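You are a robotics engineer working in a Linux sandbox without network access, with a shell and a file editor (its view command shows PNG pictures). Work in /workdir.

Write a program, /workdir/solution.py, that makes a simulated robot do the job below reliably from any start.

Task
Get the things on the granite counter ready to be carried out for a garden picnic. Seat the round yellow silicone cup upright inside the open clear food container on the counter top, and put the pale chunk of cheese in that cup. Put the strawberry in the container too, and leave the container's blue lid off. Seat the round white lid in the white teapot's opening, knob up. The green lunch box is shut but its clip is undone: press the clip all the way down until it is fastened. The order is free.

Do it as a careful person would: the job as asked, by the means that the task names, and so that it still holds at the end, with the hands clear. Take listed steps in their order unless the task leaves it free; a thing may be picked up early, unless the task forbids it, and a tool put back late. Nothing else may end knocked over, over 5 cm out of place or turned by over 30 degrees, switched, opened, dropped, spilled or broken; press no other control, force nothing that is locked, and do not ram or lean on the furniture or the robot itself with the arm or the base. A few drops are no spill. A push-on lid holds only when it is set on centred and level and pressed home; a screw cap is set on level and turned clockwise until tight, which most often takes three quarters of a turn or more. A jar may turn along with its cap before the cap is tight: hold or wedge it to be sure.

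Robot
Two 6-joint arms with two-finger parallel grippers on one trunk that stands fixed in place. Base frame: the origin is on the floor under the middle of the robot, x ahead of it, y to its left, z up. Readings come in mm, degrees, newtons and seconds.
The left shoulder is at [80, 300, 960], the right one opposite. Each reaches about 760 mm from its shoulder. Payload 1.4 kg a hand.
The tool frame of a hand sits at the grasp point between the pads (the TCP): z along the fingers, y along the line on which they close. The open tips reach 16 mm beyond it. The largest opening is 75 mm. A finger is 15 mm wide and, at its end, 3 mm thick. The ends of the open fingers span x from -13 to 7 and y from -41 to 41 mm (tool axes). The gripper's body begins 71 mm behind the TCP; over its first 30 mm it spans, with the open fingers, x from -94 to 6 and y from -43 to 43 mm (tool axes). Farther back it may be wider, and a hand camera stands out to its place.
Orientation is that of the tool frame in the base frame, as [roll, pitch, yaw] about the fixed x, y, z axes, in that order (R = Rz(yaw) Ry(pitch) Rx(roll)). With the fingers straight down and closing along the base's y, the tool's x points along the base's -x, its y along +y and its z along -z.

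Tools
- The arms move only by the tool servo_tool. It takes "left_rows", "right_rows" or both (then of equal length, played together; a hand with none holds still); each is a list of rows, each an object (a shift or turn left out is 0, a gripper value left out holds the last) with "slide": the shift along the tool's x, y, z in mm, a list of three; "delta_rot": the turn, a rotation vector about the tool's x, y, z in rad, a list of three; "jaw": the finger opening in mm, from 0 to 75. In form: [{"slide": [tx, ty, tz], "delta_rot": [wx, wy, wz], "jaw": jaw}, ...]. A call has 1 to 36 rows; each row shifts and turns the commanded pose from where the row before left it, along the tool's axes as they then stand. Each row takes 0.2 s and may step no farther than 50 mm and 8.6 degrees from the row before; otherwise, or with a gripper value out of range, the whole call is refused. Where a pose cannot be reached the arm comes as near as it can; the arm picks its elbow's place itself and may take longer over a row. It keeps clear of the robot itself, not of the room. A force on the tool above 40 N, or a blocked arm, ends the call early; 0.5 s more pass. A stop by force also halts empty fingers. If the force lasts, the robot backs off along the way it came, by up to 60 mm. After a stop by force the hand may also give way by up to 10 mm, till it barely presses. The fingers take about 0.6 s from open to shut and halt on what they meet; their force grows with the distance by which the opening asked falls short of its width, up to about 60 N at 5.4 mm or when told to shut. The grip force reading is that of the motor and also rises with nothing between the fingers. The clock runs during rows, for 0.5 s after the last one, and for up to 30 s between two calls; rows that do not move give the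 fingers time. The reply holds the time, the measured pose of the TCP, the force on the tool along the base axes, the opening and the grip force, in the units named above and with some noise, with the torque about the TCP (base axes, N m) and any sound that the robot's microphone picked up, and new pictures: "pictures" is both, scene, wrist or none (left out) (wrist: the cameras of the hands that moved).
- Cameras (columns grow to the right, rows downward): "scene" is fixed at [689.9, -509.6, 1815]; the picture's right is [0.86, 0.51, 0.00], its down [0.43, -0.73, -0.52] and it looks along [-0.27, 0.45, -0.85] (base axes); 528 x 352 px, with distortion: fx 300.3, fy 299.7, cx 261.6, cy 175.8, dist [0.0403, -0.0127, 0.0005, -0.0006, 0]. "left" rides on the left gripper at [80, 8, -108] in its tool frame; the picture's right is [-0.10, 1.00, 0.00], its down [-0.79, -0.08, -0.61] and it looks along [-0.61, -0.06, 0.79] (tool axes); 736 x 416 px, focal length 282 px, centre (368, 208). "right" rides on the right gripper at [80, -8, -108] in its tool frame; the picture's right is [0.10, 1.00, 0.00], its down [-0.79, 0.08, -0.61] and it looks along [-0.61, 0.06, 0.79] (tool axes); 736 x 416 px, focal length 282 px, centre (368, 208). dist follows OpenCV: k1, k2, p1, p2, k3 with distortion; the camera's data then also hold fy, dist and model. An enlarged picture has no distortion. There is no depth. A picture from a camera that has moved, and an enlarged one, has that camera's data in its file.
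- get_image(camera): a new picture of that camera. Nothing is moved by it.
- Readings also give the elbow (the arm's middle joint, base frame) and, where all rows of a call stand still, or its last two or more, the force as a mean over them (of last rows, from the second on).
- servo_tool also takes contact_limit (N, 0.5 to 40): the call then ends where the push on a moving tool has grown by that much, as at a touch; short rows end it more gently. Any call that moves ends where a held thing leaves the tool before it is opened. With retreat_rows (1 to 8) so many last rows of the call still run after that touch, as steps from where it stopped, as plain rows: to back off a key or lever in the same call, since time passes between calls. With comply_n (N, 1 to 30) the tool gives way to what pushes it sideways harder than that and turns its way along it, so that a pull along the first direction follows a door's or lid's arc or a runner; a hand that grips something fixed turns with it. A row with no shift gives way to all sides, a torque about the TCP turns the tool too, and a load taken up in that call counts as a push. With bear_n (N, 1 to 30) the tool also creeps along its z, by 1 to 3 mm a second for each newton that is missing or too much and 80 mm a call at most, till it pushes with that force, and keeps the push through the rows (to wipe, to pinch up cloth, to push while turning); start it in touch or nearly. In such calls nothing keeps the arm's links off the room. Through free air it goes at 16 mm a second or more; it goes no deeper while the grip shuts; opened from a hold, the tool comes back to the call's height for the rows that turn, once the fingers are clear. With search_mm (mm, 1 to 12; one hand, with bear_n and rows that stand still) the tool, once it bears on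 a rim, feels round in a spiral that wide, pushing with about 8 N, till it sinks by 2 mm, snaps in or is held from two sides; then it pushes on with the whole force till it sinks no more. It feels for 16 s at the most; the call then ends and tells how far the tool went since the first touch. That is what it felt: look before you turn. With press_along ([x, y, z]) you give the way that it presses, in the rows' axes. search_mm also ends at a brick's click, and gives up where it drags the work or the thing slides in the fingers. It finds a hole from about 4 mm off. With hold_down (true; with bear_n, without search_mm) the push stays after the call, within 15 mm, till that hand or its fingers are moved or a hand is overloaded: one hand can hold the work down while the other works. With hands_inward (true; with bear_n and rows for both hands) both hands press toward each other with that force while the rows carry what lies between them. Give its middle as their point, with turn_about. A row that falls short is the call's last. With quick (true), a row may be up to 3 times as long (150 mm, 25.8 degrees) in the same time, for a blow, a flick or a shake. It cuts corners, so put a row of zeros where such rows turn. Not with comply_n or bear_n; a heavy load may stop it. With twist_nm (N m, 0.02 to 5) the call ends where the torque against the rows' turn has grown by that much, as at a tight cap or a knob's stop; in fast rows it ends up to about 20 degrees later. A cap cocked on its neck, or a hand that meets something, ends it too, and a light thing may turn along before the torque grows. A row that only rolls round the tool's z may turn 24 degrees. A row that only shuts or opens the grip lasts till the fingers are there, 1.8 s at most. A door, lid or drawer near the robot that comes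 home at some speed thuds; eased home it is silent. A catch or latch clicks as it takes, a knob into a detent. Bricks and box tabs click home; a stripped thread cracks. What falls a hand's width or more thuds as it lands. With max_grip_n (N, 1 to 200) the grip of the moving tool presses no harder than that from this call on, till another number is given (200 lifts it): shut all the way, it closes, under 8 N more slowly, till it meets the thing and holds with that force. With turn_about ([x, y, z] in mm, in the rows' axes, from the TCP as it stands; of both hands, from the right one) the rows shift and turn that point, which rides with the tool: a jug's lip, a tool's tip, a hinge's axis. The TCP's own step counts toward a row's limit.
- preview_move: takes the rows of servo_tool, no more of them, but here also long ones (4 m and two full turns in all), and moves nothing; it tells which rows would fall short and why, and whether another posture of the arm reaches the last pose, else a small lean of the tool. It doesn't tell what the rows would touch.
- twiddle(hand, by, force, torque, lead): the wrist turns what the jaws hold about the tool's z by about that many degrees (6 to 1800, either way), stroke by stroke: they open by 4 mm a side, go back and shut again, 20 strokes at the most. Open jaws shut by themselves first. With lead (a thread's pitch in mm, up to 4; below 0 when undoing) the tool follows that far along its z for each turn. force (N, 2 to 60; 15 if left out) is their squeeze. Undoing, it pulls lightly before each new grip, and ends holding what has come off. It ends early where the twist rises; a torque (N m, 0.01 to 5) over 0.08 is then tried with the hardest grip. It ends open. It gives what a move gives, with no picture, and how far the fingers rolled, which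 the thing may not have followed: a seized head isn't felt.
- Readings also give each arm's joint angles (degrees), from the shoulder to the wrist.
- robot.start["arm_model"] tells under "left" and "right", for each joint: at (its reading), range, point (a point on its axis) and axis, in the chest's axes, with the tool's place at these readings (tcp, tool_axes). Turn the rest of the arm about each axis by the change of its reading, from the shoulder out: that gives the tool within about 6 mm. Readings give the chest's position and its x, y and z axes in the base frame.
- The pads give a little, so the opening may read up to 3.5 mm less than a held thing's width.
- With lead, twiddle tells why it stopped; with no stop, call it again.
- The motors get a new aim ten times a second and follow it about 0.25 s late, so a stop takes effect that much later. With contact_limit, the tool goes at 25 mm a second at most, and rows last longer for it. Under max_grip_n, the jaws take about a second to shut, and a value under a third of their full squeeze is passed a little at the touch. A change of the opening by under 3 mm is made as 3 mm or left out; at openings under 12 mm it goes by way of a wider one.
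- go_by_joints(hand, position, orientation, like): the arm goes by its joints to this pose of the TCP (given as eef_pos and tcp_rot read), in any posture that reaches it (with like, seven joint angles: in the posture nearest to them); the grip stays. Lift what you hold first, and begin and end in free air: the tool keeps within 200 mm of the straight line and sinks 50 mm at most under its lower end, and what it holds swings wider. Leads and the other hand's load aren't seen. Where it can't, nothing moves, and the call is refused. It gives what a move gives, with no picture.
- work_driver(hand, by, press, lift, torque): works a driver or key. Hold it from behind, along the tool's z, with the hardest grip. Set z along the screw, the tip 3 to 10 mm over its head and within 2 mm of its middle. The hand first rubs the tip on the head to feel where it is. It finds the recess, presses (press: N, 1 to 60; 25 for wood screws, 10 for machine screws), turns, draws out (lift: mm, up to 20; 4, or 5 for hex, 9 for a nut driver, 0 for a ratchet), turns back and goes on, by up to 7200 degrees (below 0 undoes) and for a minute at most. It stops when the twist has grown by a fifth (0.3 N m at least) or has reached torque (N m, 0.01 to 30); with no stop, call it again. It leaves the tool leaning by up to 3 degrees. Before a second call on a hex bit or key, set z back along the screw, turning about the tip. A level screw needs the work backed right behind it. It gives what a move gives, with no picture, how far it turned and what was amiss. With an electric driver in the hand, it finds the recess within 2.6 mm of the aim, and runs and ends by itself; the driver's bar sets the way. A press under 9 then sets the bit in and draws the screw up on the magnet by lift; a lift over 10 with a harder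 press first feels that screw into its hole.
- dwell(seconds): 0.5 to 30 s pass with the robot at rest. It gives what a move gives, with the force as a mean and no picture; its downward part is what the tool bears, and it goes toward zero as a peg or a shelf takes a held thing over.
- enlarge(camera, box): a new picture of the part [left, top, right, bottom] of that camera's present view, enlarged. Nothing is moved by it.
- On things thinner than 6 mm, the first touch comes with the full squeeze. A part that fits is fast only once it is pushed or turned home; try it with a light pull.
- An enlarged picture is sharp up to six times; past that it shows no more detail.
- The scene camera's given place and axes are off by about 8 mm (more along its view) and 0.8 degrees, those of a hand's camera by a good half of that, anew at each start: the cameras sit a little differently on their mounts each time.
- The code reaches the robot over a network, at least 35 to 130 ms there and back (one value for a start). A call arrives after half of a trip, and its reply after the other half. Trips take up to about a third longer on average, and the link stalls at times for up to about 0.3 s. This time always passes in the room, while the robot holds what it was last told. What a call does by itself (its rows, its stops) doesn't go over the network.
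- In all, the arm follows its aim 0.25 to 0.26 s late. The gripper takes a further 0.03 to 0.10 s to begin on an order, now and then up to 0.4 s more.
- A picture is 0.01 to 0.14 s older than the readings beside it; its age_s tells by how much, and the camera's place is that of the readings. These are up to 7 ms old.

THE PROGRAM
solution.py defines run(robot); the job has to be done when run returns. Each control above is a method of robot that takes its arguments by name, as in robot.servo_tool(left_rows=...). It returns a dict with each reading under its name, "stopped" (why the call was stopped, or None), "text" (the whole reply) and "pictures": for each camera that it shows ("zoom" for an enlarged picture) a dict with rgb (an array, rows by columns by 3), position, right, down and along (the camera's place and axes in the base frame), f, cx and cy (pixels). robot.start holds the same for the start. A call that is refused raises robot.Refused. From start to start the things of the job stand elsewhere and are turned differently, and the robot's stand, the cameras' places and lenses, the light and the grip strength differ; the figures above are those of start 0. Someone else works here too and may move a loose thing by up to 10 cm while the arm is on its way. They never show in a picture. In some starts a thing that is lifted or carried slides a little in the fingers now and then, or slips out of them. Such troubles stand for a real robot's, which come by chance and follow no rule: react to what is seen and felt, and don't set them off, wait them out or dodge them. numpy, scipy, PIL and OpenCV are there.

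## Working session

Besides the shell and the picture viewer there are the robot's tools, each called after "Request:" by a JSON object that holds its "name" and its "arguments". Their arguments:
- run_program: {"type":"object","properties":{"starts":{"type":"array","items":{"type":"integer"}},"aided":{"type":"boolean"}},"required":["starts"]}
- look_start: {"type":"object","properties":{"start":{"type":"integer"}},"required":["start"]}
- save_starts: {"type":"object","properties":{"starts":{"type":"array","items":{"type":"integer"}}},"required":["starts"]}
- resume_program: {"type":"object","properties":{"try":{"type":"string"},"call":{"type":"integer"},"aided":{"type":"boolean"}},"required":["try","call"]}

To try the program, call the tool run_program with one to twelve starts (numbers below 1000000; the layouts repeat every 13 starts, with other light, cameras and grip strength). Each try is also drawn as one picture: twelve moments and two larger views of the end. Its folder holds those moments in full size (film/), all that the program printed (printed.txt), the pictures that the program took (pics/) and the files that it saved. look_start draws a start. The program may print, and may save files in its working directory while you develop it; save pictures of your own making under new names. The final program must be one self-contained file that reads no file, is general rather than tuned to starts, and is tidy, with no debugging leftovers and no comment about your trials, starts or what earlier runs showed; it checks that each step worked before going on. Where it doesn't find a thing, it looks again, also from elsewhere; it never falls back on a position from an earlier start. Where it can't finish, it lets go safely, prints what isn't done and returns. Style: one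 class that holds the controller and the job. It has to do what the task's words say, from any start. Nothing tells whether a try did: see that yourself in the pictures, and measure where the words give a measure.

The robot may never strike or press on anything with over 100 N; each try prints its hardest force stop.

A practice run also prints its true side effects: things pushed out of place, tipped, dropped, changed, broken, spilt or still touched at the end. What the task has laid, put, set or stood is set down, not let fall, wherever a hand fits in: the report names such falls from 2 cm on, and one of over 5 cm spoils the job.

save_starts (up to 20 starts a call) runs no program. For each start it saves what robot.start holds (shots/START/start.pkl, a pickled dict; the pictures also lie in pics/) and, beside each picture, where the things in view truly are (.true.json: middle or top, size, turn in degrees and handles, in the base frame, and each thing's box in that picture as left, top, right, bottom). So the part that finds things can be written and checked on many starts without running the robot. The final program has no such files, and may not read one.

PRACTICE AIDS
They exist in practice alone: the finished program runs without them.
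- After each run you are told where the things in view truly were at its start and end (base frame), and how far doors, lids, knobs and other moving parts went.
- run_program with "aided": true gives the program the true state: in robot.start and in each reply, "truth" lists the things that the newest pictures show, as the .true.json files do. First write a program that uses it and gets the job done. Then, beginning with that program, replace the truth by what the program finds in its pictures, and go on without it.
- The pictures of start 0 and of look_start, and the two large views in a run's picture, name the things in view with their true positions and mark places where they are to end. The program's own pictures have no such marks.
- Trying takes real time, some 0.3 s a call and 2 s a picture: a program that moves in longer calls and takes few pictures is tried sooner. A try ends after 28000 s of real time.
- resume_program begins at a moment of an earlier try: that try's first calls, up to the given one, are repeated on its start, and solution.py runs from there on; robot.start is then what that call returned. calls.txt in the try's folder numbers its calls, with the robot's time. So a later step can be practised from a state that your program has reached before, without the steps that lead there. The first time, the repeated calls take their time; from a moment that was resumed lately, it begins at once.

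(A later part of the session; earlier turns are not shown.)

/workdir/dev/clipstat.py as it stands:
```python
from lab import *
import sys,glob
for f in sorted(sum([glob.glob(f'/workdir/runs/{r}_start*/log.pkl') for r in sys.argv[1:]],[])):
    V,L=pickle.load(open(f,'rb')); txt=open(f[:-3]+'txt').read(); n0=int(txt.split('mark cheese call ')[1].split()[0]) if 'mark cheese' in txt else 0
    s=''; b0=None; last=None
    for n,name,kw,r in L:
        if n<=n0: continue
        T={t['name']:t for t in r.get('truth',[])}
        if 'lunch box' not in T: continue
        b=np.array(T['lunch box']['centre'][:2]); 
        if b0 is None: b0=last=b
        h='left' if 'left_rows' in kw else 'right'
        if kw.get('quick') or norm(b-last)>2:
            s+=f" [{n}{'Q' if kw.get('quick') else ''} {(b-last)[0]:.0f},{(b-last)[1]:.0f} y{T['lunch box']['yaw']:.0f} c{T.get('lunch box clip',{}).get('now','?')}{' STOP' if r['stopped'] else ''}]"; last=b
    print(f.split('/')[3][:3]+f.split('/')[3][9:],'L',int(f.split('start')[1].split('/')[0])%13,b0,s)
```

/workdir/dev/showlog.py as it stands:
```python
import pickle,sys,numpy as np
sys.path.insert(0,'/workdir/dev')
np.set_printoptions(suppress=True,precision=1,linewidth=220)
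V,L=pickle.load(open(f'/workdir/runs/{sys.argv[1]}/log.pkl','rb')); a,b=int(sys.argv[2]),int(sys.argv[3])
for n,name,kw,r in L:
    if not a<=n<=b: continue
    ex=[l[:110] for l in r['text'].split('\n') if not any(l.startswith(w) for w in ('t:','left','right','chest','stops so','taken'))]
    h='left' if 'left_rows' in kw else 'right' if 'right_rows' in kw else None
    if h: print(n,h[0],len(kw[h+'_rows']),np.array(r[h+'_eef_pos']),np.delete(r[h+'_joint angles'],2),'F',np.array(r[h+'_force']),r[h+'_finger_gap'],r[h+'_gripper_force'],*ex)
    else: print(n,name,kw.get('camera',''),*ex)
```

Request:
{"name": "run_program", "arguments": {"starts": [79,80,81,82,83,84,85,86,87,88,89,90], "aided": true}}

```text
start 79: the program ran to its end; ended at 385 s after 228 calls; force stops 1, the hardest at 47 N; side effects: none; picture: runs/078_start79/film.png
truly, at the start (base frame, mm): muffin cup middle [635.0, 82.0, 930.0], turned -5.0 degrees; food container middle [617.0, -63.0, 943.0], turned 173.0 degrees; parmesan chunk middle [506.0, -62.0, 927.0], turned 11.0 degrees; strawberry middle [440.0, 66.0, 928.0], turned -36.0 degrees; teapot lid middle [515.0, -283.0, 934.0], turned -9.0 degrees; teapot middle [749.0, -286.0, 973.0], turned -57.0 degrees; lunch box clip middle [539.0, 252.0, 976.0], turned to 90.0 degrees (shut 0.0, open 90.0); dishwasher start button middle [426.0, -575.0, 835.0], slid to -0.0 (shut 0.0, open 3.0); lunch box middle [626.0, 252.0, 936.0], turned -90.0 degrees; lunch box lid middle [627.0, 254.0, 982.0], turned to -0.0 degrees (shut 0.0, open 105.0); narrow cabinet drawer middle [631.0, 137.0, 775.0], slid to 0.0 (shut 0.0, open 400.0); dishwasher door middle [455.0, -372.0, 489.0], turned to 0.0 degrees (shut 0.0, open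 88.0)
truly, at the end (base frame, mm): muffin cup middle [639.0, -77.0, 934.0], turned -43.0 degrees; food container middle [617.0, -63.0, 943.0], turned 173.0 degrees; parmesan chunk middle [636.0, -80.0, 945.0], turned 6.0 degrees; strawberry middle [587.0, -50.0, 929.0], turned 139.0 degrees; teapot lid middle [754.0, -289.0, 1043.0], turned -11.0 degrees; teapot middle [749.0, -286.0, 973.0], turned -56.0 degrees; lunch box clip middle [560.0, 251.0, 949.0], turned to 0.0 degrees (shut 0.0, open 90.0); dishwasher start button middle [426.0, -575.0, 835.0], slid to -0.0 (shut 0.0, open 3.0); lunch box lid middle [637.0, 254.0, 982.0], turned to -0.0 degrees (shut 0.0, open 105.0); lunch box middle [636.0, 252.0, 936.0], turned -90.0 degrees; toaster dial middle [660.0, 619.0, 961.0], turned to 120.0 degrees (shut 0.0, open 240.0)
truly, parts that move: lunch box clip turns from 0 (shut) to 90 (open) degrees: 90 at the start, -0 to 90 on the way, 0 at the end; dishwasher start button slides from 0 (shut) to 3 (open) mm: -0 at the start, -0 to -0 on the way, -0 at the end; lunch box lid turns from 0 (shut) to 105 (open) degrees: -0 at the start, -0 to -0 on the way, -0 at the end; narrow cabinet drawer slides from 0 (shut) to 400 (open) mm: 0 at the start, 0 to 0 on the way, 0 at the end; dishwasher door turns from 0 (shut) to 88 (open) degrees: 0 at the start, 0 to 0 on the way, 0 at the end; toaster dial turns from 0 (shut) to 240 (open) degrees: 120 at the start, 120 to 120 on the way, 120 at the end; toaster cancel button slides from 0 (shut) to 3 (open) mm: -0 at the start, -0 to -0 on the way, -0 at the end; garbage disposal switch turns from -24 (shut) to 24 (open) degrees: -24 at the start, -24 to -24 on the way, -24 at the end
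TROUBLE it did not click
END calls 228 cpu 52

start 80: the program ran to its end; ended at 382 s after 219 calls; force stops 0; side effects: none; picture: runs/078_start80/film.png
truly, at the start (base frame, mm): muffin cup middle [481.0, 166.0, 930.0], turned -85.0 degrees; food container middle [579.0, -34.0, 943.0], turned 7.0 degrees; parmesan chunk middle [436.0, -98.0, 927.0], turned -79.0 degrees; strawberry middle [559.0, 67.0, 928.0], turned 6.0 degrees; teapot lid middle [467.0, -288.0, 934.0], turned 110.0 degrees; teapot middle [752.0, -237.0, 973.0], turned 20.0 degrees; lunch box clip middle [539.0, 264.0, 976.0], turned to 90.0 degrees (shut 0.0, open 90.0); dishwasher start button middle [426.0, -475.0, 835.0], slid to -0.0 (shut 0.0, open 3.0); lunch box middle [626.0, 264.0, 936.0], turned -90.0 degrees; lunch box lid middle [627.0, 266.0, 982.0], turned to -0.0 degrees (shut 0.0, open 105.0); narrow cabinet drawer middle [631.0, 237.0, 775.0], slid to 0.0 (shut 0.0, open 400.0); dishwasher door middle [455.0, -272.0, 489.0], turned to 0.0 degrees (shut 0.0, open 88.0)
truly, at the end (base frame, mm): muffin cup middle [581.0, -44.0, 934.0], turned -124.0 degrees; food container middle [578.0, -32.0, 943.0], turned 6.0 degrees; parmesan chunk middle [582.0, -43.0, 948.0], turned -38.0 degrees; strawberry middle [619.0, -47.0, 932.0], turned 1.0 degrees; teapot lid middle [752.0, -235.0, 1043.0], turned 131.0 degrees; teapot middle [752.0, -237.0, 973.0], turned 20.0 degrees; lunch box clip middle [551.0, 264.0, 949.0], turned to 0.0 degrees (shut 0.0, open 90.0); dishwasher start button middle [426.0, -475.0, 835.0], slid to -0.0 (shut 0.0, open 3.0); lunch box lid middle [628.0, 266.0, 982.0], turned to -0.0 degrees (shut 0.0, open 105.0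); lunch box middle [627.0, 264.0, 936.0], turned -90.0 degrees
truly, parts that move: lunch box clip turns from 0 (shut) to 90 (open) degrees: 90 at the start, 0 to 90 on the way, 0 at the end; dishwasher start button slides from 0 (shut) to 3 (open) mm: -0 at the start, -0 to -0 on the way, -0 at the end; lunch box lid turns from 0 (shut) to 105 (open) degrees: -0 at the start, -0 to -0 on the way, -0 at the end; narrow cabinet drawer slides from 0 (shut) to 400 (open) mm: 0 at the start, 0 to 0 on the way, 0 at the end; dishwasher door turns from 0 (shut) to 88 (open) degrees: 0 at the start, 0 to 0 on the way, 0 at the end; toaster cancel button slides from 0 (shut) to 3 (open) mm: -0 at the start, -0 to -0 on the way, -0 at the end; garbage disposal switch turns from -24 (shut) to 24 (open) degrees: -24 at the start, -24 to -24 on the way, -24 at the end
END calls 219 cpu 54

start 81: the program ran to its end; ended at 367 s after 226 calls; force stops 0; side effects: none; picture: runs/078_start81/film.png
truly, at the start (base frame, mm): muffin cup middle [531.0, 244.0, 930.0], turned -18.0 degrees; food container middle [662.0, 124.0, 943.0], turned 115.0 degrees; parmesan chunk middle [520.0, 51.0, 927.0], turned -31.0 degrees; strawberry middle [467.0, 134.0, 928.0], turned 0.0 degrees; teapot lid middle [419.0, -221.0, 934.0], turned -2.0 degrees; teapot middle [679.0, -236.0, 973.0], turned -53.0 degrees; lunch box clip middle [591.0, 360.0, 976.0], turned to 90.0 degrees (shut 0.0, open 90.0); dishwasher start button middle [326.0, -275.0, 835.0], slid to -0.0 (shut 0.0, open 3.0); narrow cabinet drawer middle [531.0, 437.0, 775.0], slid to 0.0 (shut 0.0, open 400.0); lunch box lid middle [679.0, 362.0, 982.0], turned to -0.0 degrees (shut 0.0, open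 105.0); lunch box middle [678.0, 360.0, 936.0], turned -90.0 degrees
truly, at the end (base frame, mm): muffin cup middle [661.0, 120.0, 934.0], turned -3.0 degrees; food container middle [662.0, 124.0, 943.0], turned 115.0 degrees; parmesan chunk middle [661.0, 121.0, 950.0], turned -11.0 degrees; strawberry middle [696.0, 105.0, 932.0], turned -7.0 degrees; teapot lid middle [684.0, -238.0, 1043.0], turned 1.0 degrees; teapot middle [679.0, -236.0, 973.0], turned -53.0 degrees; lunch box clip middle [631.0, 362.0, 949.0], turned to 0.0 degrees (shut 0.0, open 90.0); lunch box lid middle [708.0, 363.0, 982.0], turned to -0.0 degrees (shut 0.0, open 105.0); lunch box middle [707.0, 361.0, 936.0], turned -91.0 degrees
truly, parts that move: lunch box clip turns from 0 (shut) to 90 (open) degrees: 90 at the start, 0 to 90 on the way, 0 at the end; dishwasher start button slides from 0 (shut) to 3 (open) mm: -0 at the start, -0 to -0 on the way, -0 at the end; narrow cabinet drawer slides from 0 (shut) to 400 (open) mm: 0 at the start, 0 to 0 on the way, 0 at the end; lunch box lid turns from 0 (shut) to 105 (open) degrees: -0 at the start, -0 to -0 on the way, -0 at the end; sink tip-out front turns from 0 (shut) to 38 (open) degrees: -0 at the start, -0 to -0 on the way, -0 at the end; garbage disposal switch turns from -24 (shut) to 24 (open) degrees: -24 at the start, -24 to -24 on the way, -24 at the end
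TROUBLE the lid is not where it was
TROUBLE it did not click
TROUBLE row 8 steps farther than a row can; nothing moved
END calls 226 cpu 62

start 82: the program ran to its end; ended at 332 s after 193 calls; force stops 0; side effects: none; picture: runs/078_start82/film.png
truly, at the start (base frame, mm): muffin cup middle [490.0, 100.0, 930.0], turned 100.0 degrees; food container middle [619.0, -80.0, 943.0], turned -85.0 degrees; parmesan chunk middle [432.0, -13.0, 927.0], turned 89.0 degrees; strawberry middle [509.0, -24.0, 928.0], turned 119.0 degrees; teapot lid middle [470.0, -195.0, 934.0], turned -55.0 degrees; teapot middle [698.0, -313.0, 973.0], turned -114.0 degrees; lunch box clip middle [539.0, 234.0, 976.0], turned to 90.0 degrees (shut 0.0, open 90.0); dishwasher start button middle [426.0, -475.0, 835.0], slid to -0.0 (shut 0.0, open 3.0); lunch box middle [626.0, 234.0, 936.0], turned -90.0 degrees; lunch box lid middle [627.0, 236.0, 982.0], turned to -0.0 degrees (shut 0.0, open 105.0); narrow cabinet drawer middle [631.0, 237.0, 775.0], slid to 0.0 (shut 0.0, open 400.0); dishwasher door middle [455.0, -272.0, 489.0], turned to 0.0 degrees (shut 0.0, open 88.0)
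truly, at the end (base frame, mm): muffin cup middle [630.0, -65.0, 934.0], turned 60.0 degrees; food container middle [619.0, -80.0, 943.0], turned -85.0 degrees; parmesan chunk middle [630.0, -65.0, 951.0], turned 115.0 degrees; strawberry middle [625.0, -118.0, 932.0], turned 79.0 degrees; teapot lid middle [696.0, -313.0, 1043.0], turned -70.0 degrees; teapot middle [698.0, -313.0, 973.0], turned -114.0 degrees; lunch box clip middle [551.0, 234.0, 949.0], turned to 0.0 degrees (shut 0.0, open 90.0); dishwasher start button middle [426.0, -475.0, 835.0], slid to -0.0 (shut 0.0, open 3.0); lunch box lid middle [628.0, 236.0, 982.0], turned to -0.0 degrees (shut 0.0, open 105.0); lunch box middle [627.0, 234.0, 936.0], turned -90.0 degrees
truly, parts that move: lunch box clip turns from 0 (shut) to 90 (open) degrees: 90 at the start, -0 to 90 on the way, 0 at the end; dishwasher start button slides from 0 (shut) to 3 (open) mm: -0 at the start, -0 to -0 on the way, -0 at the end; lunch box lid turns from 0 (shut) to 105 (open) degrees: -0 at the start, -0 to -0 on the way, -0 at the end; narrow cabinet drawer slides from 0 (shut) to 400 (open) mm: 0 at the start, 0 to 0 on the way, 0 at the end; dishwasher door turns from 0 (shut) to 88 (open) degrees: 0 at the start, 0 to 0 on the way, 0 at the end; toaster cancel button slides from 0 (shut) to 3 (open) mm: -0 at the start, -0 to -0 on the way, -0 at the end; garbage disposal switch turns from -24 (shut) to 24 (open) degrees: -24 at the start, -24 to -24 on the way, -24 at the end
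END calls 193 cpu 44

start 83: the program ran to its end; ended at 384 s after 209 calls; force stops 0; side effects: none; picture: runs/078_start83/film.png
truly, at the start (base frame, mm): muffin cup middle [650.0, 190.0, 930.0], turned 46.0 degrees; food container middle [616.0, 47.0, 943.0], turned -161.0 degrees; parmesan chunk middle [454.0, 131.0, 927.0], turned -176.0 degrees; strawberry middle [453.0, 232.0, 928.0], turned -64.0 degrees; teapot lid middle [507.0, -127.0, 934.0], turned -154.0 degrees; teapot middle [650.0, -166.0, 973.0], turned -90.0 degrees; lunch box clip middle [539.0, 370.0, 976.0], turned to 90.0 degrees (shut 0.0, open 90.0); dishwasher start button middle [426.0, -325.0, 835.0], slid to -0.0 (shut 0.0, open 3.0); lunch box lid middle [627.0, 372.0, 982.0], turned to -0.0 degrees (shut 0.0, open 105.0); narrow cabinet drawer middle [631.0, 387.0, 775.0], slid to 0.0 (shut 0.0, open 400.0)
truly, at the end (base frame, mm): muffin cup middle [624.0, 54.0, 934.0], turned 35.0 degrees; food container middle [616.0, 47.0, 943.0], turned -161.0 degrees; parmesan chunk middle [624.0, 53.0, 951.0], turned 148.0 degrees; strawberry middle [659.0, 36.0, 932.0], turned -57.0 degrees; teapot lid middle [653.0, -168.0, 1043.0], turned -160.0 degrees; teapot middle [651.0, -167.0, 973.0], turned -90.0 degrees; lunch box clip middle [555.0, 371.0, 949.0], turned to 0.0 degrees (shut 0.0, open 90.0); dishwasher start button middle [426.0, -325.0, 835.0], slid to -0.0 (shut 0.0, open 3.0); lunch box lid middle [632.0, 372.0, 982.0], turned to -0.0 degrees (shut 0.0, open 105.0); lunch box middle [631.0, 370.0, 936.0], turned -90.0 degrees
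truly, parts that move: lunch box clip turns from 0 (shut) to 90 (open) degrees: 90 at the start, 0 to 90 on the way, 0 at the end; dishwasher start button slides from 0 (shut) to 3 (open) mm: -0 at the start, -0 to -0 on the way, -0 at the end; lunch box lid turns from 0 (shut) to 105 (open) degrees: -0 at the start, -0 to -0 on the way, -0 at the end; narrow cabinet drawer slides from 0 (shut) to 400 (open) mm: 0 at the start, 0 to 0 on the way, 0 at the end; garbage disposal switch turns from -24 (shut) to 24 (open) degrees: -24 at the start, -24 to -24 on the way, -24 at the end
TROUBLE the cup is not where it was
END calls 209 cpu 76

start 84: the program ran to its end; ended at 347 s after 212 calls; force stops 0; side effects: none; picture: runs/078_start84/film.png
truly, at the start (base frame, mm): muffin cup middle [601.0, 159.0, 930.0], turned 20.0 degrees; food container middle [552.0, 43.0, 943.0], turned -8.0 degrees; parmesan chunk middle [415.0, 53.0, 927.0], turned 166.0 degrees; strawberry middle [408.0, 195.0, 928.0], turned -22.0 degrees; teapot lid middle [467.0, -99.0, 934.0], turned 7.0 degrees; teapot middle [682.0, -249.0, 973.0], turned 25.0 degrees; lunch box clip middle [489.0, 367.0, 976.0], turned to 90.0 degrees (shut 0.0, open 90.0); dishwasher start button middle [376.0, -325.0, 835.0], slid to -0.0 (shut 0.0, open 3.0); lunch box middle [576.0, 367.0, 936.0], turned -90.0 degrees; lunch box lid middle [577.0, 369.0, 982.0], turned to -0.0 degrees (shut 0.0, open 105.0); narrow cabinet drawer middle [581.0, 387.0, 775.0], slid to 0.0 (shut 0.0, open 400.0); dishwasher door middle [405.0, -122.0, 489.0], turned to 0.0 degrees (shut 0.0, open 88.0)
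truly, at the end (base frame, mm): muffin cup middle [575.0, 43.0, 934.0], turned -14.0 degrees; food container middle [552.0, 43.0, 943.0], turned -8.0 degrees; parmesan chunk middle [575.0, 43.0, 950.0], turned 156.0 degrees; strawberry middle [528.0, 46.0, 932.0], turned 0.0 degrees; teapot lid middle [684.0, -246.0, 1043.0], turned -3.0 degrees; teapot middle [682.0, -249.0, 973.0], turned 25.0 degrees; lunch box clip middle [502.0, 367.0, 949.0], turned to -0.0 degrees (shut 0.0, open 90.0); lunch box lid middle [579.0, 369.0, 982.0], turned to -0.0 degrees (shut 0.0, open 105.0); lunch box middle [578.0, 367.0, 936.0], turned -90.0 degrees; narrow cabinet drawer middle [581.0, 387.0, 775.0], slid to 0.0 (shut 0.0, open 400.0)
truly, parts that move: lunch box clip turns from 0 (shut) to 90 (open) degrees: 90 at the start, -0 to 90 on the way, -0 at the end; dishwasher start button slides from 0 (shut) to 3 (open) mm: -0 at the start, -0 to -0 on the way, -0 at the end; lunch box lid turns from 0 (shut) to 105 (open) degrees: -0 at the start, -0 to -0 on the way, -0 at the end; narrow cabinet drawer slides from 0 (shut) to 400 (open) mm: 0 at the start, 0 to 0 on the way, 0 at the end; dishwasher door turns from 0 (shut) to 88 (open) degrees: 0 at the start, 0 to 0 on the way, 0 at the end; garbage disposal switch turns from -24 (shut) to 24 (open) degrees: -24 at the start, -24 to -24 on the way, -24 at the end; toaster cancel button slides from 0 (shut) to 3 (open) mm: -0 at the start, -0 to -0 on the way, -0 at the end
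TROUBLE the cup is not where it was
TROUBLE stopped in row 5 (left hand): the held thing left the tool; the commanded pose is now the measured one
END calls 212 cpu 50

start 85: the program ran to its end; ended at 386 s after 225 calls; force stops 0; side effects: none; picture: runs/078_start85/film.png
truly, at the start (base frame, mm): muffin cup middle [557.0, 131.0, 930.0], turned -97.0 degrees; food container middle [550.0, -13.0, 943.0], turned -90.0 degrees; parmesan chunk middle [451.0, -68.0, 927.0], turned 146.0 degrees; strawberry middle [409.0, 111.0, 928.0], turned 90.0 degrees; teapot lid middle [452.0, -312.0, 934.0], turned 179.0 degrees; teapot middle [646.0, -264.0, 973.0], turned -55.0 degrees; lunch box clip middle [489.0, 297.0, 976.0], turned to 90.0 degrees (shut 0.0, open 90.0); dishwasher start button middle [376.0, -275.0, 835.0], slid to -0.0 (shut 0.0, open 3.0); lunch box middle [576.0, 297.0, 936.0], turned -90.0 degrees; lunch box lid middle [577.0, 299.0, 982.0], turned to -0.0 degrees (shut 0.0, open 105.0); narrow cabinet drawer middle [581.0, 437.0, 775.0], slid to 0.0 (shut 0.0, open 400.0)
truly, at the end (base frame, mm): muffin cup middle [543.0, -31.0, 934.0], turned -169.0 degrees; food container middle [549.0, -21.0, 943.0], turned -89.0 degrees; parmesan chunk middle [544.0, -31.0, 951.0], turned 163.0 degrees; strawberry middle [567.0, 14.0, 932.0], turned 75.0 degrees; teapot lid middle [650.0, -264.0, 1043.0], turned -167.0 degrees; teapot middle [646.0, -264.0, 973.0], turned -55.0 degrees; lunch box clip middle [504.0, 297.0, 949.0], turned to 0.0 degrees (shut 0.0, open 90.0); lunch box lid middle [581.0, 299.0, 982.0], turned to -0.0 degrees (shut 0.0, open 105.0); lunch box middle [580.0, 297.0, 936.0], turned -90.0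 degrees
truly, parts that move: lunch box clip turns from 0 (shut) to 90 (open) degrees: 90 at the start, 0 to 90 on the way, 0 at the end; dishwasher start button slides from 0 (shut) to 3 (open) mm: -0 at the start, -0 to -0 on the way, -0 at the end; lunch box lid turns from 0 (shut) to 105 (open) degrees: -0 at the start, -0 to -0 on the way, -0 at the end; narrow cabinet drawer slides from 0 (shut) to 400 (open) mm: 0 at the start, 0 to 0 on the way, 0 at the end; garbage disposal switch turns from -24 (shut) to 24 (open) degrees: -24 at the start, -24 to -24 on the way, -24 at the end; dishwasher door turns from 0 (shut) to 88 (open) degrees: 0 at the start, 0 to 0 on the way, 0 at the end
TROUBLE the lid is not where it was
TROUBLE stopped in row 7 (right hand): the held thing left the tool; the commanded pose is now the measured one
END calls 225 cpu 60

start 86: the program ran to its end; ended at 326 s after 193 calls; force stops 0; side effects: none; picture: runs/078_start86/film.png
truly, at the start (base frame, mm): muffin cup middle [537.0, 102.0, 930.0], turned -162.0 degrees; food container middle [544.0, -44.0, 943.0], turned -4.0 degrees; parmesan chunk middle [404.0, 82.0, 927.0], turned 52.0 degrees; strawberry middle [426.0, 133.0, 928.0], turned 108.0 degrees; teapot lid middle [504.0, -328.0, 934.0], turned -173.0 degrees; teapot middle [686.0, -284.0, 973.0], turned -62.0 degrees; lunch box clip middle [489.0, 291.0, 976.0], turned to 90.0 degrees (shut 0.0, open 90.0); dishwasher start button middle [376.0, -525.0, 835.0], slid to -0.0 (shut 0.0, open 3.0); lunch box middle [576.0, 291.0, 936.0], turned -90.0 degrees; lunch box lid middle [577.0, 293.0, 982.0], turned to -0.0 degrees (shut 0.0, open 105.0); narrow cabinet drawer middle [581.0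, 187.0, 775.0], slid to 0.0 (shut 0.0, open 400.0); dishwasher door middle [405.0, -322.0, 489.0], turned to 0.0 degrees (shut 0.0, open 88.0)
truly, at the end (base frame, mm): muffin cup middle [564.0, -53.0, 934.0], turned -172.0 degrees; food container middle [545.0, -44.0, 943.0], turned -3.0 degrees; parmesan chunk middle [563.0, -53.0, 945.0], turned 7.0 degrees; strawberry middle [523.0, -24.0, 932.0], turned 73.0 degrees; teapot lid middle [686.0, -289.0, 1043.0], turned -162.0 degrees; teapot middle [686.0, -284.0, 973.0], turned -62.0 degrees; lunch box clip middle [500.0, 291.0, 949.0], turned to -0.0 degrees (shut 0.0, open 90.0); lunch box lid middle [577.0, 293.0, 982.0], turned to -0.0 degrees (shut 0.0, open 105.0); dishwasher start button middle [376.0, -525.0, 835.0], slid to -0.0 (shut 0.0, open 3.0); lunch box middle [577.0, 291.0, 936.0], turned -90.0 degrees; toaster lever middle [705.0, 635.0, 1023.0], slid to -0.0 (shut 0.0, open 60.0)
truly, parts that move: lunch box clip turns from 0 (shut) to 90 (open) degrees: 90 at the start, -0 to 90 on the way, -0 at the end; dishwasher start button slides from 0 (shut) to 3 (open) mm: -0 at the start, -0 to -0 on the way, -0 at the end; lunch box lid turns from 0 (shut) to 105 (open) degrees: -0 at the start, -0 to -0 on the way, -0 at the end; narrow cabinet drawer slides from 0 (shut) to 400 (open) mm: 0 at the start, 0 to 0 on the way, 0 at the end; dishwasher door turns from 0 (shut) to 88 (open) degrees: 0 at the start, 0 to 0 on the way, 0 at the end; toaster lever slides from 0 (shut) to 60 (open) mm: -0 at the start, -0 to -0 on the way, -0 at the end; toaster cancel button slides from 0 (shut) to 3 (open) mm: -0 at the start, -0 to -0 on the way, -0 at the end; toaster dial turns from 0 (shut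) to 240 (open) degrees: 120 at the start, 120 to 120 on the way, 120 at the end
END calls 193 cpu 45

start 87: the program ran to its end; ended at 330 s after 199 calls; force stops 0; side effects: none; picture: runs/078_start87/film.png
truly, at the start (base frame, mm): muffin cup middle [601.0, 95.0, 930.0], turned 75.0 degrees; food container middle [575.0, -25.0, 943.0], turned -179.0 degrees; parmesan chunk middle [550.0, -133.0, 927.0], turned 112.0 degrees; strawberry middle [470.0, 9.0, 928.0], turned -108.0 degrees; teapot lid middle [497.0, -267.0, 934.0], turned 44.0 degrees; teapot middle [787.0, -275.0, 973.0], turned -67.0 degrees; lunch box clip middle [539.0, 260.0, 976.0], turned to 90.0 degrees (shut 0.0, open 90.0); dishwasher start button middle [426.0, -275.0, 835.0], slid to -0.0 (shut 0.0, open 3.0); lunch box middle [626.0, 260.0, 936.0], turned -90.0 degrees; lunch box lid middle [627.0, 262.0, 982.0], turned to -0.0 degrees (shut 0.0, open 105.0); narrow cabinet drawer middle [631.0, 437.0, 775.0], slid to 0.0 (shut 0.0, open 400.0)
truly, at the end (base frame, mm): muffin cup middle [592.0, -35.0, 934.0], turned 29.0 degrees; food container middle [575.0, -25.0, 943.0], turned -179.0 degrees; parmesan chunk middle [592.0, -35.0, 951.0], turned 88.0 degrees; strawberry middle [560.0, -6.0, 932.0], turned -94.0 degrees; teapot lid middle [791.0, -279.0, 1043.0], turned 73.0 degrees; teapot middle [788.0, -276.0, 973.0], turned -65.0 degrees; lunch box clip middle [550.0, 260.0, 949.0], turned to 0.0 degrees (shut 0.0, open 90.0); dishwasher start button middle [426.0, -275.0, 835.0], slid to -0.0 (shut 0.0, open 3.0); lunch box lid middle [627.0, 262.0, 982.0], turned to -0.0 degrees (shut 0.0, open 105.0); lunch box middle [626.0, 260.0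, 936.0], turned -90.0 degrees; narrow cabinet drawer middle [631.0, 437.0, 775.0], slid to 0.0 (shut 0.0, open 400.0)
truly, parts that move: lunch box clip turns from 0 (shut) to 90 (open) degrees: 90 at the start, -0 to 90 on the way, 0 at the end; dishwasher start button slides from 0 (shut) to 3 (open) mm: -0 at the start, -0 to -0 on the way, -0 at the end; lunch box lid turns from 0 (shut) to 105 (open) degrees: -0 at the start, -0 to -0 on the way, -0 at the end; narrow cabinet drawer slides from 0 (shut) to 400 (open) mm: 0 at the start, 0 to 0 on the way, 0 at the end; garbage disposal switch turns from -24 (shut) to 24 (open) degrees: -24 at the start, -24 to -24 on the way, -24 at the end; dishwasher door turns from 0 (shut) to 88 (open) degrees: 0 at the start, 0 to 0 on the way, 0 at the end
END calls 199 cpu 37

start 88: the program ran to its end; ended at 338 s after 210 calls; force stops 0; side effects: none; picture: runs/078_start88/film.png
truly, at the start (base frame, mm): muffin cup middle [566.0, 143.0, 930.0], turned -14.0 degrees; food container middle [533.0, 28.0, 943.0], turned 4.0 degrees; parmesan chunk middle [417.0, 89.0, 927.0], turned 14.0 degrees; strawberry middle [426.0, 211.0, 928.0], turned 43.0 degrees; teapot lid middle [461.0, -122.0, 934.0], turned -74.0 degrees; teapot middle [676.0, -324.0, 973.0], turned -158.0 degrees; lunch box clip middle [489.0, 321.0, 976.0], turned to 90.0 degrees (shut 0.0, open 90.0); lunch box middle [576.0, 321.0, 936.0], turned -90.0 degrees; lunch box lid middle [577.0, 323.0, 982.0], turned to -0.0 degrees (shut 0.0, open 105.0); narrow cabinet drawer middle [581.0, 487.0, 775.0], slid to 0.0 (shut 0.0, open 400.0)
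truly, at the end (base frame, mm): muffin cup middle [549.0, 33.0, 934.0], turned -18.0 degrees; food container middle [533.0, 28.0, 943.0], turned 4.0 degrees; parmesan chunk middle [548.0, 33.0, 948.0], turned 27.0 degrees; strawberry middle [516.0, 6.0, 932.0], turned 12.0 degrees; teapot lid middle [676.0, -324.0, 1043.0], turned -85.0 degrees; teapot middle [676.0, -324.0, 973.0], turned -158.0 degrees; lunch box clip middle [504.0, 321.0, 949.0], turned to 0.0 degrees (shut 0.0, open 90.0); lunch box lid middle [581.0, 323.0, 982.0], turned to -0.0 degrees (shut 0.0, open 105.0); lunch box middle [580.0, 321.0, 936.0], turned -90.0 degrees
truly, parts that move: lunch box clip turns from 0 (shut) to 90 (open) degrees: 90 at the start, -0 to 90 on the way, 0 at the end; lunch box lid turns from 0 (shut) to 105 (open) degrees: -0 at the start, -0 to -0 on the way, -0 at the end; narrow cabinet drawer slides from 0 (shut) to 400 (open) mm: 0 at the start, 0 to 0 on the way, 0 at the end; garbage disposal switch turns from -24 (shut) to 24 (open) degrees: -24 at the start, -24 to -24 on the way, -24 at the end
TROUBLE the cup is not where it was
END calls 210 cpu 45

start 89: the program ran to its end; ended at 348 s after 203 calls; force stops 0; side effects: none; picture: runs/078_start89/film.png
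truly, at the start (base frame, mm): muffin cup middle [516.0, 189.0, 930.0], turned -91.0 degrees; food container middle [576.0, 64.0, 943.0], turned -79.0 degrees; parmesan chunk middle [526.0, -71.0, 927.0], turned 74.0 degrees; strawberry middle [412.0, 180.0, 928.0], turned -48.0 degrees; teapot lid middle [420.0, -165.0, 934.0], turned 12.0 degrees; teapot middle [694.0, -266.0, 973.0], turned -162.0 degrees; lunch box clip middle [489.0, 360.0, 976.0], turned to 90.0 degrees (shut 0.0, open 90.0); dishwasher start button middle [376.0, -325.0, 835.0], slid to -0.0 (shut 0.0, open 3.0); lunch box middle [576.0, 360.0, 936.0], turned -90.0 degrees; lunch box lid middle [577.0, 362.0, 982.0], turned to -0.0 degrees (shut 0.0, open 105.0); narrow cabinet drawer middle [581.0, 387.0, 775.0], slid to 0.0 (shut 0.0, open 400.0); dishwasher door middle [405.0, -122.0, 489.0], turned to 0.0 degrees (shut 0.0, open 88.0)
truly, at the end (base frame, mm): muffin cup middle [576.0, 85.0, 934.0], turned -80.0 degrees; food container middle [576.0, 64.0, 943.0], turned -79.0 degrees; parmesan chunk middle [576.0, 84.0, 950.0], turned 37.0 degrees; strawberry middle [585.0, 37.0, 932.0], turned 16.0 degrees; teapot lid middle [694.0, -266.0, 1043.0], turned 2.0 degrees; teapot middle [694.0, -266.0, 973.0], turned -162.0 degrees; lunch box clip middle [515.0, 362.0, 949.0], turned to 0.0 degrees (shut 0.0, open 90.0); lunch box lid middle [592.0, 364.0, 982.0], turned to -0.0 degrees (shut 0.0, open 105.0); lunch box middle [591.0, 362.0, 936.0], turned -90.0 degrees
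truly, parts that move: lunch box clip turns from 0 (shut) to 90 (open) degrees: 90 at the start, 0 to 90 on the way, 0 at the end; dishwasher start button slides from 0 (shut) to 3 (open) mm: -0 at the start, -0 to -0 on the way, -0 at the end; lunch box lid turns from 0 (shut) to 105 (open) degrees: -0 at the start, -0 to -0 on the way, -0 at the end; narrow cabinet drawer slides from 0 (shut) to 400 (open) mm: 0 at the start, 0 to 0 on the way, 0 at the end; dishwasher door turns from 0 (shut) to 88 (open) degrees: 0 at the start, 0 to 0 on the way, 0 at the end; double wall cupboard right door turns from 0 (shut) to 105 (open) degrees: 0 at the start, 0 to 0 on the way, 0 at the end; garbage disposal switch turns from -24 (shut) to 24 (open) degrees: -24 at the start, -24 to -24 on the way, -24 at the end
TROUBLE the lid is not where it was
END calls 203 cpu 47

start 90: the program ran to its end; ended at 540 s after 296 calls; force stops 0; side effects: none; picture: runs/078_start90/film.png
truly, at the start (base frame, mm): muffin cup middle [577.0, 188.0, 930.0], turned 142.0 degrees; food container middle [726.0, -9.0, 943.0], turned -11.0 degrees; parmesan chunk middle [602.0, 15.0, 927.0], turned 77.0 degrees; strawberry middle [629.0, 105.0, 928.0], turned -16.0 degrees; teapot lid middle [570.0, -153.0, 934.0], turned 100.0 degrees; teapot middle [721.0, -330.0, 973.0], turned 4.0 degrees; lunch box clip middle [639.0, 319.0, 976.0], turned to 90.0 degrees (shut 0.0, open 90.0); dishwasher start button middle [526.0, -275.0, 835.0], slid to -0.0 (shut 0.0, open 3.0); lunch box middle [726.0, 319.0, 936.0], turned -90.0 degrees; lunch box lid middle [727.0, 321.0, 982.0], turned to -0.0 degrees (shut 0.0, open 105.0); narrow cabinet drawer middle [731.0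, 437.0, 775.0], slid to 0.0 (shut 0.0, open 400.0)
truly, at the end (base frame, mm): muffin cup middle [726.0, 1.0, 934.0], turned 105.0 degrees; food container middle [707.0, 3.0, 943.0], turned -12.0 degrees; parmesan chunk middle [725.0, 1.0, 951.0], turned 124.0 degrees; strawberry middle [688.0, 11.0, 932.0], turned -106.0 degrees; teapot lid middle [729.0, -329.0, 1043.0], turned 98.0 degrees; teapot middle [723.0, -330.0, 973.0], turned 5.0 degrees; lunch box clip middle [652.0, 319.0, 949.0], turned to -0.0 degrees (shut 0.0, open 90.0); dishwasher start button middle [526.0, -275.0, 835.0], slid to -0.0 (shut 0.0, open 3.0); lunch box lid middle [729.0, 321.0, 982.0], turned to -0.0 degrees (shut 0.0, open 105.0); lunch box middle [728.0, 319.0, 936.0], turned -90.0 degrees
truly, parts that move: lunch box clip turns from 0 (shut) to 90 (open) degrees: 90 at the start, -0 to 90 on the way, -0 at the end; dishwasher start button slides from 0 (shut) to 3 (open) mm: -0 at the start, -0 to -0 on the way, -0 at the end; lunch box lid turns from 0 (shut) to 105 (open) degrees: -0 at the start, -0 to -0 on the way, -0 at the end; narrow cabinet drawer slides from 0 (shut) to 400 (open) mm: 0 at the start, 0 to 0 on the way, 0 at the end; dishwasher door turns from 0 (shut) to 88 (open) degrees: 0 at the start, 0 to 0 on the way, 0 at the end
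END calls 296 cpu 83
```

```bash
cd /workdir; for s in 79 81; do echo == $s; sed -n '/mark cheese/,$p' runs/078_start$s/log.txt | cut -c1-220; done; python3 dev/clipstat.py 078_start79 078_start81 078_start89 2>&1 | tail -30; for s in 84 85; do echo == $s; grep -B4 -A8 "left the tool" runs/078_start$s/log.txt | grep -v "hold \[\|look" | cut -c1-170; done; cd dev; python3 rel4.py '078_*'
```

```text
== 79
mark cheese call 203
 [207] look left 235 moved [0.6 0.3 0.9] at [ 552.3  258.2 1075.6] tilt 40
   clip box [633.  251.5 950.6] [ 0.   0.  90.3] d [-1.   0.6  0. ] sup 0.70 TRUE [626. 252. 936.] -90.0 0
   press 27 [ 1.8 -1.2  1.2] 0
 [213] !! stopped in row 11 (left hand): the arm was blocked (hand on something outside); the commanded pose is now the measured one [-5.   0.   1.7]
   press 39 [ 4.6 -0.3  0.7] 0
TROUBLE it did not click
 [217] look left 206 moved [-0.1 -0.1 -0.2] at [ 548.2  261.1 1059.7] tilt 35
   locate box [638.6 251.1 950.6] [ 0.   0.  89.7] d [ 5.6 -0.4  0. ] sup 0.74 TRUE [631. 252. 936.] -90.0 0
 [220] look left 208 moved [ 0.2 -0.   0.5] at [ 560.5  251.3 1060.4] tilt 39
   clip box [637.2 251.4 950.6] [ 0.   0.  90.8] d [-1.3  0.3  0. ] sup 0.75 TRUE [631. 252. 936.] -90.0 0
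 [225] !! stopped in row 10 (left hand): the force on the tool passed its limit at 47 N (the readings are from after the stop); the commanded pose is now the measured one [-4.   0.5  2.5]
   press 51 [ 6.6 -2.6 -0.4] 1
END calls 228 cpu 52
== 81
mark cheese call 200
 [203] look left 162 moved [0.2 2.1 0.2] at [ 599.7  358.8 1063.2] tilt 39
   clip box [683.3 364.2 950.6] [ 0.   0.  90.1] d [2.  3.5 0. ] sup 0.60 TRUE [678. 360. 936.] -90.0 0
   press 27 [3.2 0.1 1.9] 0
 [209] !! stopped in row 11 (left hand): the arm was blocked (hand on something outside); the commanded pose is now the measured one [-9.3 -1.  -0.5]
   press 39 [9.8 0.9 0.9] 0
TROUBLE it did not click
 [213] look left 132 moved [ 0.4  0.5 -0.2] at [ 603.7  385.3 1050.6] tilt 39
   locate box [698.7 363.9 950.6] [ 0.   0.  89.7] d [15.4 -0.3  0. ] sup 0.55 TRUE [695. 360. 936.] -91.0 0
 [216] look left 153 moved [-0.5 -0.5 -0.4] at [ 618.8  360.7 1050.6] tilt 37
   clip box [699.7 364.6 950.6] [ 0.   0.  89.5] d [1.  0.7 0. ] sup 0.59 TRUE [695. 360. 936.] -91.0 0
 [221] !! stopped in row 10 (left hand): the arm was blocked (hand on something outside); the commanded pose is now the measured one [-10.2  -1.7   2. ]
   press 51 [ 7.3  0.8 -0.7] 0
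Traceback (most recent call last):
  File "/workdir/dev/core.py", line 1636, in insist
    return step()
  File "/workdir/dev/core.py", line 1611, in fasten_clip
    self.press(hand, finger, turn(2, at[5] % 180 - 90) @ [.26 + 2.2 / self.firmness, 0, -1], self.firmness)
    ~~~~~~~~~~^^^^^^^^^^^^^^^^^^^^^^^^^^^^^^^^^^^^^^^^^^^^^^^^^^^^^^^^^^^^^^^^^^^^^^^^^^^^^^^^^^^^^^^^^^^^^
  File "/workdir/dev/core.py", line 1628, in press
    self.play(hand, self.rows(*links(hand, q + np.outer(forces, strain))[4:]), quick=True)
    ~~~~~~~~~^^^^^^^^^^^^^^^^^^^^^^^^^^^^^^^^^^^^^^^^^^^^^^^^^^^^^^^^^^^^^^^^^^^^^^^^^^^^^
  File "/workdir/dev/lab.py", line 51, in play
    try: ok=super().play(hand,rows,**kw)
            ~~~~~~~~~~~~^^^^^^^^^^^^^^^^
  File "/workdir/dev/core.py", line 334, in play
    self.reply = self.robot.servo_tool(**{hand + '_rows': rows[i:i + 36]}, **options)
                 ~~~~~~~~~~~~~~~~~~~~~^^^^^^^^^^^^^^^^^^^^^^^^^^^^^^^^^^^^^^^^^^^^^^^
  File "/workdir/dev/lab.py", line 8, in f
    s.n+=1; r=getattr(s.robot,name)(**kw); s.log.append((s.n,name,kw,{k:v for k,v in r.items() if k!='pictures'})); return r
              ~~~~~~~~~~~~~~~~~~~~~^^^^^^
Refused: row 8 steps farther than a row can; nothing moved
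TROUBLE row 8 steps farther than a row can; nothing moved
 [224] !! None ['heard: click'] [ 5.  1. -1.]
END calls 226 cpu 62
== 84
   take cheese [418.   53.1 927. ] [  0.    0.  165.2] d [ 0.3 -0.2  0. ] sup 0.84 fill 0.90 TRUE [415.  53. 927.] 166.0 0
   take cheese [418.   52.9 927. ] [  0.   0. 164.] d [ 0.1 -0.2  0. ] sup 0.73 fill 0.86 TRUE [415.  53. 927.] 166.0 0
   shut cheese gap 31.9 3.2 TRUE [415.  54. 927.] 166.0 0
 [168] !! stopped in row 5 (left hand): the held thing left the tool; the commanded pose is now the measured one [ 1.2 -2.1  0.4]
TROUBLE stopped in row 5 (left hand): the held thing left the tool; the commanded pose is now the measured one
   locate cup [578.8  40.8 933.2] [   0.     0.  -131.1] d [0.1 0.3 0. ] sup 0.88 TRUE [575.  41. 934.] -9.0 1
   locate cheese [418.1  53.8 927. ] [  0.    0.  164.1] d [-2.7  0.8  0. ] sup 0.73 TRUE [416.  54. 927.] 166.0 0
cheese namespace(risk=np.float64(0.6903477274397503), hand='left', pinch=np.int64(15), yaw=np.float64(164.09059893264418), goal=array([579. ,  41.6, 938.8,  -1.6,  -2.6, 
   take cheese [418.6  54.4 927. ] [  0.    0.  165.7] d [0.5 0.6 0. ] sup 0.78 fill 0.92 TRUE [416.  54. 927.] 166.0 0
== 85
   in hand lid [ 457.4 -309.7  969.5] [-0.3 -4.3  0.2] d [ 0.9  0.4 -0.7] sup 0.55 fill 0.60 gap 19.2 26.6 TRUE [ 449. -310.  970.] 178.0 5
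   put risk 0.26388256267887256 [  0.    0.  110.5]
 [61] !! stopped in row 7 (right hand): the held thing left the tool; the commanded pose is now the measured one [ 0.  -0.1  0.2]
TROUBLE stopped in row 7 (right hand): the held thing left the tool; the commanded pose is now the measured one
   locate teapot [ 652.9 -266.   972.9] [  0.   0. 303.] d [0.  0.3 0. ] sup 0.74 TRUE [ 646. -264.  973.] -55.0 0
   locate lid [ 484.4 -381.8  934. ] [0.  0.  1.3] d [-51.5 -84.7   0. ] sup 0.58 TRUE [ 479. -383.  934.] 178.0 0
lid namespace(risk=np.float64(0.563158516536704), hand='right', pinch=np.int64(22), yaw=np.float64(350.0), goal=array([ 652.9, -266. , 1024.5,   -0. ,    0. ,    2.9]))
   take lid [ 484.7 -381.6  934. ] [  0.   0. 350.] d [0.2 0.2 0. ] sup 0.55 fill 0.74 TRUE [ 479. -383.  934.] 178.0 0
07879 z 942.0 finger-wall [13.5  9.2  5.5] cup-wall 1.8 far 1.8 berry [-41.  36.] f-berry 21 -> [4. 1.] 0 cont [1. 0.] 0.0
07880 z 947.0 finger-wall [ 8.2  3.  -1. ] cup-wall 11.0 far 11.0 berry [ 31. -24.] f-berry 40 -> [11.  6.] 1 cont [-1.  3.] -1.0
07881 z 947.0 finger-wall [14.5  9.3  5.3] cup-wall 12.7 far 17.5 berry [ 26. -26.] f-berry 38 -> [1. 0.] 3 cont [0. 0.] 0.0
07882 z 942.0 finger-wall [18.7 16.3 13.2] cup-wall 1.0 far 3.2 berry [-53.   6.] f-berry 5 -> [0. 1.] 0 cont [0. 0.] 0.0
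07883 z 944.0 finger-wall [12.8  9.6  6.3] cup-wall 7.6 far 8.1 berry [10. 34.] f-berry 31 -> [-2. -1.] 4 cont [0. 0.] 0.0
07884 z 941.0 finger-wall [12.3  7.8  4.3] cup-wall -2.0 far -2.0 berry [-32. -39.] f-berry 23 -> [-4. -0.] 1 cont [0. 0.] 0.0
07885 z 938.0 finger-wall [9.3 4.6 1.5] cup-wall 6.8 far 10.6 berry [-47. -17.] f-berry 2 -> [0. 1.] 0 cont [-2.  0.] -2.0
07886 z 939.0 finger-wall [11.7  8.1  4.9] cup-wall 4.5 far 4.5 berry [-22. -43.] f-berry 28 -> [0. 0.] 0 cont [0. 0.] 0.0
07887 z 941.0 finger-wall [15.7 11.9  7.6] cup-wall -2.0 far 2.0 berry [-38. -30.] f-berry 15 -> [-1. -2.] 0 cont [0. 0.] -1.0
07888 z 937.0 finger-wall [18.4 13.1  9.2] cup-wall 5.6 far 5.6 berry [-37.  25.] f-berry 7 -> [0. 0.] 0 cont [0. 0.] 0.0
07889 z 943.0 finger-wall [14.4  9.9  6.1] cup-wall 2.0 far 2.0 berry [-48. -12.] f-berry 4 -> [ 1. -2.] 0 cont [0. 0.] 0.0
07890 z 943.0 finger-wall [15.  10.8  7.6] cup-wall 4.9 far 4.9 berry [-47.  26.] f-berry 21 -> [-2. -1.] 0 cont [0. 0.] 0.0
```

```bash
cd /workdir/dev; cat clipstat.py; for f in ../runs/0{61,72,78}_*/log.txt; do echo $(echo $f | cut -d/ -f3) $(grep "press \|!! stopped.*\(blocked\|limit\)" $f | sed 's/.*blocked.*/B/; s/.*limit at \([0-9]*\) N.*/F\1/; s/   press //' | tr '\n' ';'); done; python3 showlog.py 078_start81 204 226 | cut -c1-200
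```

```text
from lab import *
import sys,glob
for f in sorted(sum([glob.glob(f'/workdir/runs/{r}_start*/log.pkl') for r in sys.argv[1:]],[])):
    V,L=pickle.load(open(f,'rb')); txt=open(f[:-3]+'txt').read(); n0=int(txt.split('mark cheese call ')[1].split()[0]) if 'mark cheese' in txt else 0
    s=''; b0=None; last=None
    for n,name,kw,r in L:
        if n<=n0: continue
        T={t['name']:t for t in r.get('truth',[])}
        if 'lunch box' not in T: continue
        b=np.array(T['lunch box']['centre'][:2]); 
        if b0 is None: b0=last=b
        h='left' if 'left_rows' in kw else 'right'
        if kw.get('quick') or norm(b-last)>2:
            s+=f" [{n}{'Q' if kw.get('quick') else ''} {(b-last)[0]:.0f},{(b-last)[1]:.0f} y{T['lunch box']['yaw']:.0f} c{T.get('lunch box clip',{}).get('now','?')}{' STOP' if r['stopped'] else ''}]"; last=b
    print(f.split('/')[3][:3]+f.split('/')[3][9:],'L',int(f.split('start')[1].split('/')[0])%13,b0,s)
061_start53 27 [ 0.9 -1.4 0.3] 0;B;39 [ 4.6 -1.8 -1.1] 1;
061_start54 27 [ 2.2 -1. -0.3] 1;
061_start55 27 [2.5 0.6 1.2] 1;
061_start56 27 [ 0.5 -1.9 1.8] 0;B;39 [ 5.2 -0.4 -0.1] 1;
061_start57 27 [ 1.6 1.1 -0.4] 1;
061_start58 27 [ 2. 0.7 -0.8] 1;
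061_start59 27 [ 2.3 0.8 -0.1] 1;
061_start60
061_start61 27 [ 1.5 -0.2 0.8] 0;B;39 [ 3.1 -0.1 -0.9] 1;
061_start62 27 [ 2.4 -0.3 -0.3] 1;
061_start65 27 [ 2.2 -0. -0.8] 1;
061_start77 27 [ 2. 0.8 -0.4] 1;
072_start66 27 [ 2.5 -1.2 -0.9] 1;
072_start67 27 [ 0.7 -1. 0.5] 0;B;39 [ 6.4 -1.4 -1.1] 1;
072_start68 27 [2.5 0.8 1.5] 1;
072_start69 27 [ 2.5 -0.1 0.2] 1;
072_start70 27 [ 1.4 1.5 -0. ] 1;
072_start71 27 [0.5 2.6 0.7] 0;B;39 [ 5.9 3.7 -0.8] 0;
072_start72 27 [ 1.9 0. -0.7] 1;
072_start73 27 [ 2.5 -0.1 0.5] 1;
072_start74 27 [ 2.2 -0.5 -0.1] 1;
072_start75 27 [ 2.8 -0.3 -0.3] 1;
072_start76 27 [ 3.8 1. -0.2] 1;
072_start78 27 [0.6 0.2 0.4] 0;B;39 [ 5.1 0.7 -0.7] 1;
078_start79 27 [ 1.8 -1.2 1.2] 0;B;39 [ 4.6 -0.3 0.7] 0;F47;51 [ 6.6 -2.6 -0.4] 1;
078_start80 27 [ 3.3 -1.2 -0.5] 1;
078_start81 27 [3.2 0.1 1.9] 0;B;39 [9.8 0.9 0.9] 0;B;51 [ 7.3 0.8 -0.7] 0;
078_start82 27 [ 2.9 -0.7 0.1] 1;
078_start83 27 [1.5 1.2 1.2] 0;B;39 [ 5.8 0.7 -0.9] 1;
078_start84 27 [ 2.7 1.7 -0.4] 1;
078_start85 27 [ 0.4 -1.6 0.8] 0;B;39 [ 4.6 -0.7 -0.8] 1;
078_start86 27 [ 2. -0.2 0.1] 1;
078_start87 27 [ 3.3 0. -0.1] 1;
078_start88 27 [1.1 0.7 0.1] 0;B;39 [ 5.6 0.9 -1.2] 1;
078_start89 27 [13.3 1.6 1.1] 1;
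078_start90 27 [ 3.5 0.7 -0.5] 1;
204 l 2 [ 610.1  365.5 1048.2] [ -7.8  26.1  70.7  39.3 101.5  84.6] F [9.9 1.7 4.1] 72.6 0.1
205 l 9 [ 610.3  367.3 1011.4] [ -8.   25.2  80.7  29.5 101.5  84.5] F [-0.1 -0.7  2.4] 72.6 0.1
206 l 1 [616.9 366.2 997.1] [ -7.8  27.4  80.2  28.4 101.4  84.6] F [-10.2  -0.4  -1.9] 72.6 0.0
207 l 1 [620.5 367.4 997.3] [ -7.8  28.5  78.4  29.5 101.6  84.7] F [-6.6 -0.7 -0.3] 72.8 0.5
208 l 19 [623.3 367.9 997.1] [ -8.   29.1  77.6  29.6 101.1  84.9] F [-7.2  0.1  0.2] 72.6 0.0
209 l 19 [629.4 368.7 997.5] [ -8.1  29.   79.5  25.6 100.6  85.5] F [-9.3 -1.  -0.5] 72.5 0.0 stopped in row 11 (left hand): the arm was blocked (hand on something outside); the commanded pose is now
210 l 4 [ 614.3  367.  1018.8] [ -7.9  30.9  67.2  42.9 101.4  84.7] F [-4.6 -0.2 -2.1] 72.6 0.0
211 l 2 [ 614.4  367.  1018.8] [ -7.9  30.9  67.1  42.9 101.4  84.7] F [-4.5  0.1 -2. ] 72.6 0.1
212 l 5 [ 603.7  390.6 1058.5] [-19.9  33.9  58.1  50.4  69.4  85.8] F [-9.9 -4.9 -5.2] 72.6 0.1
213 get_image left
214 l 4 [ 603.8  390.4 1058.9] [-19.8  33.9  58.   50.4  69.4  85.8] F [-5.3 -2.6 -3.1] 72.6 0.1
215 l 5 [ 620.7  363.8 1063.4] [ -7.8  32.4  55.9  50.4 100.7  85.4] F [ 0.8  0.4 -0.9] 72.6 0.0
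216 get_image left
217 l 1 [ 628.1  368.2 1054.5] [ -7.9  30.5  63.1  41.6 101.4  84.2] F [10.5  1.8  3.7] 72.6 0.1
218 l 9 [ 627.8  370.3 1011.3] [ -8.2  29.4  74.8  30.9 101.2  84.1] F [ 1.3 -0.2  0.3] 72.6 0.1
219 l 1 [632.1 369.  997.9] [ -7.9  31.1  74.5  30.4 101.2  84.3] F [-8.  -1.1 -1.3] 72.8 0.5
220 l 1 [636.5 369.4 997.6] [ -7.9  32.5  72.2  31.6 101.2  84.3] F [-7.2 -0.1 -1.1] 72.8 0.0
221 l 19 [643.5 370.8 995.5] [ -8.1  32.9  73.3  28.5 100.6  85. ] F [-10.2  -1.7   2. ] 72.5 0.1 stopped in row 10 (left hand): the arm was blocked (hand on something outside); the commanded pose is 
223 l 2 [643.4 370.6 998.4] [ -8.1  33.2  71.8  30.  100.6  84.9] F [ 3.2 -0.2  1. ] 72.5 0.0
224 l 2 [ 639.3  369.5 1003.6] [ -8.1  32.6  71.2  31.8 100.6  84.6] F [ 5.  1. -1.] 72.6 0.1 heard: click
225 l 2 [ 634.5  369.  1017.8] [ -8.1  30.9  71.1  33.  100.7  84.7] F [10.6  1.7  1.9] 72.6 0.1
226 l 17 [ 342.1  403.  1103.8] [-19.9   4.7  70.2  85.8  90.3  -0.1] F [-0.7  0.  -2.8] 72.6 0.0
```

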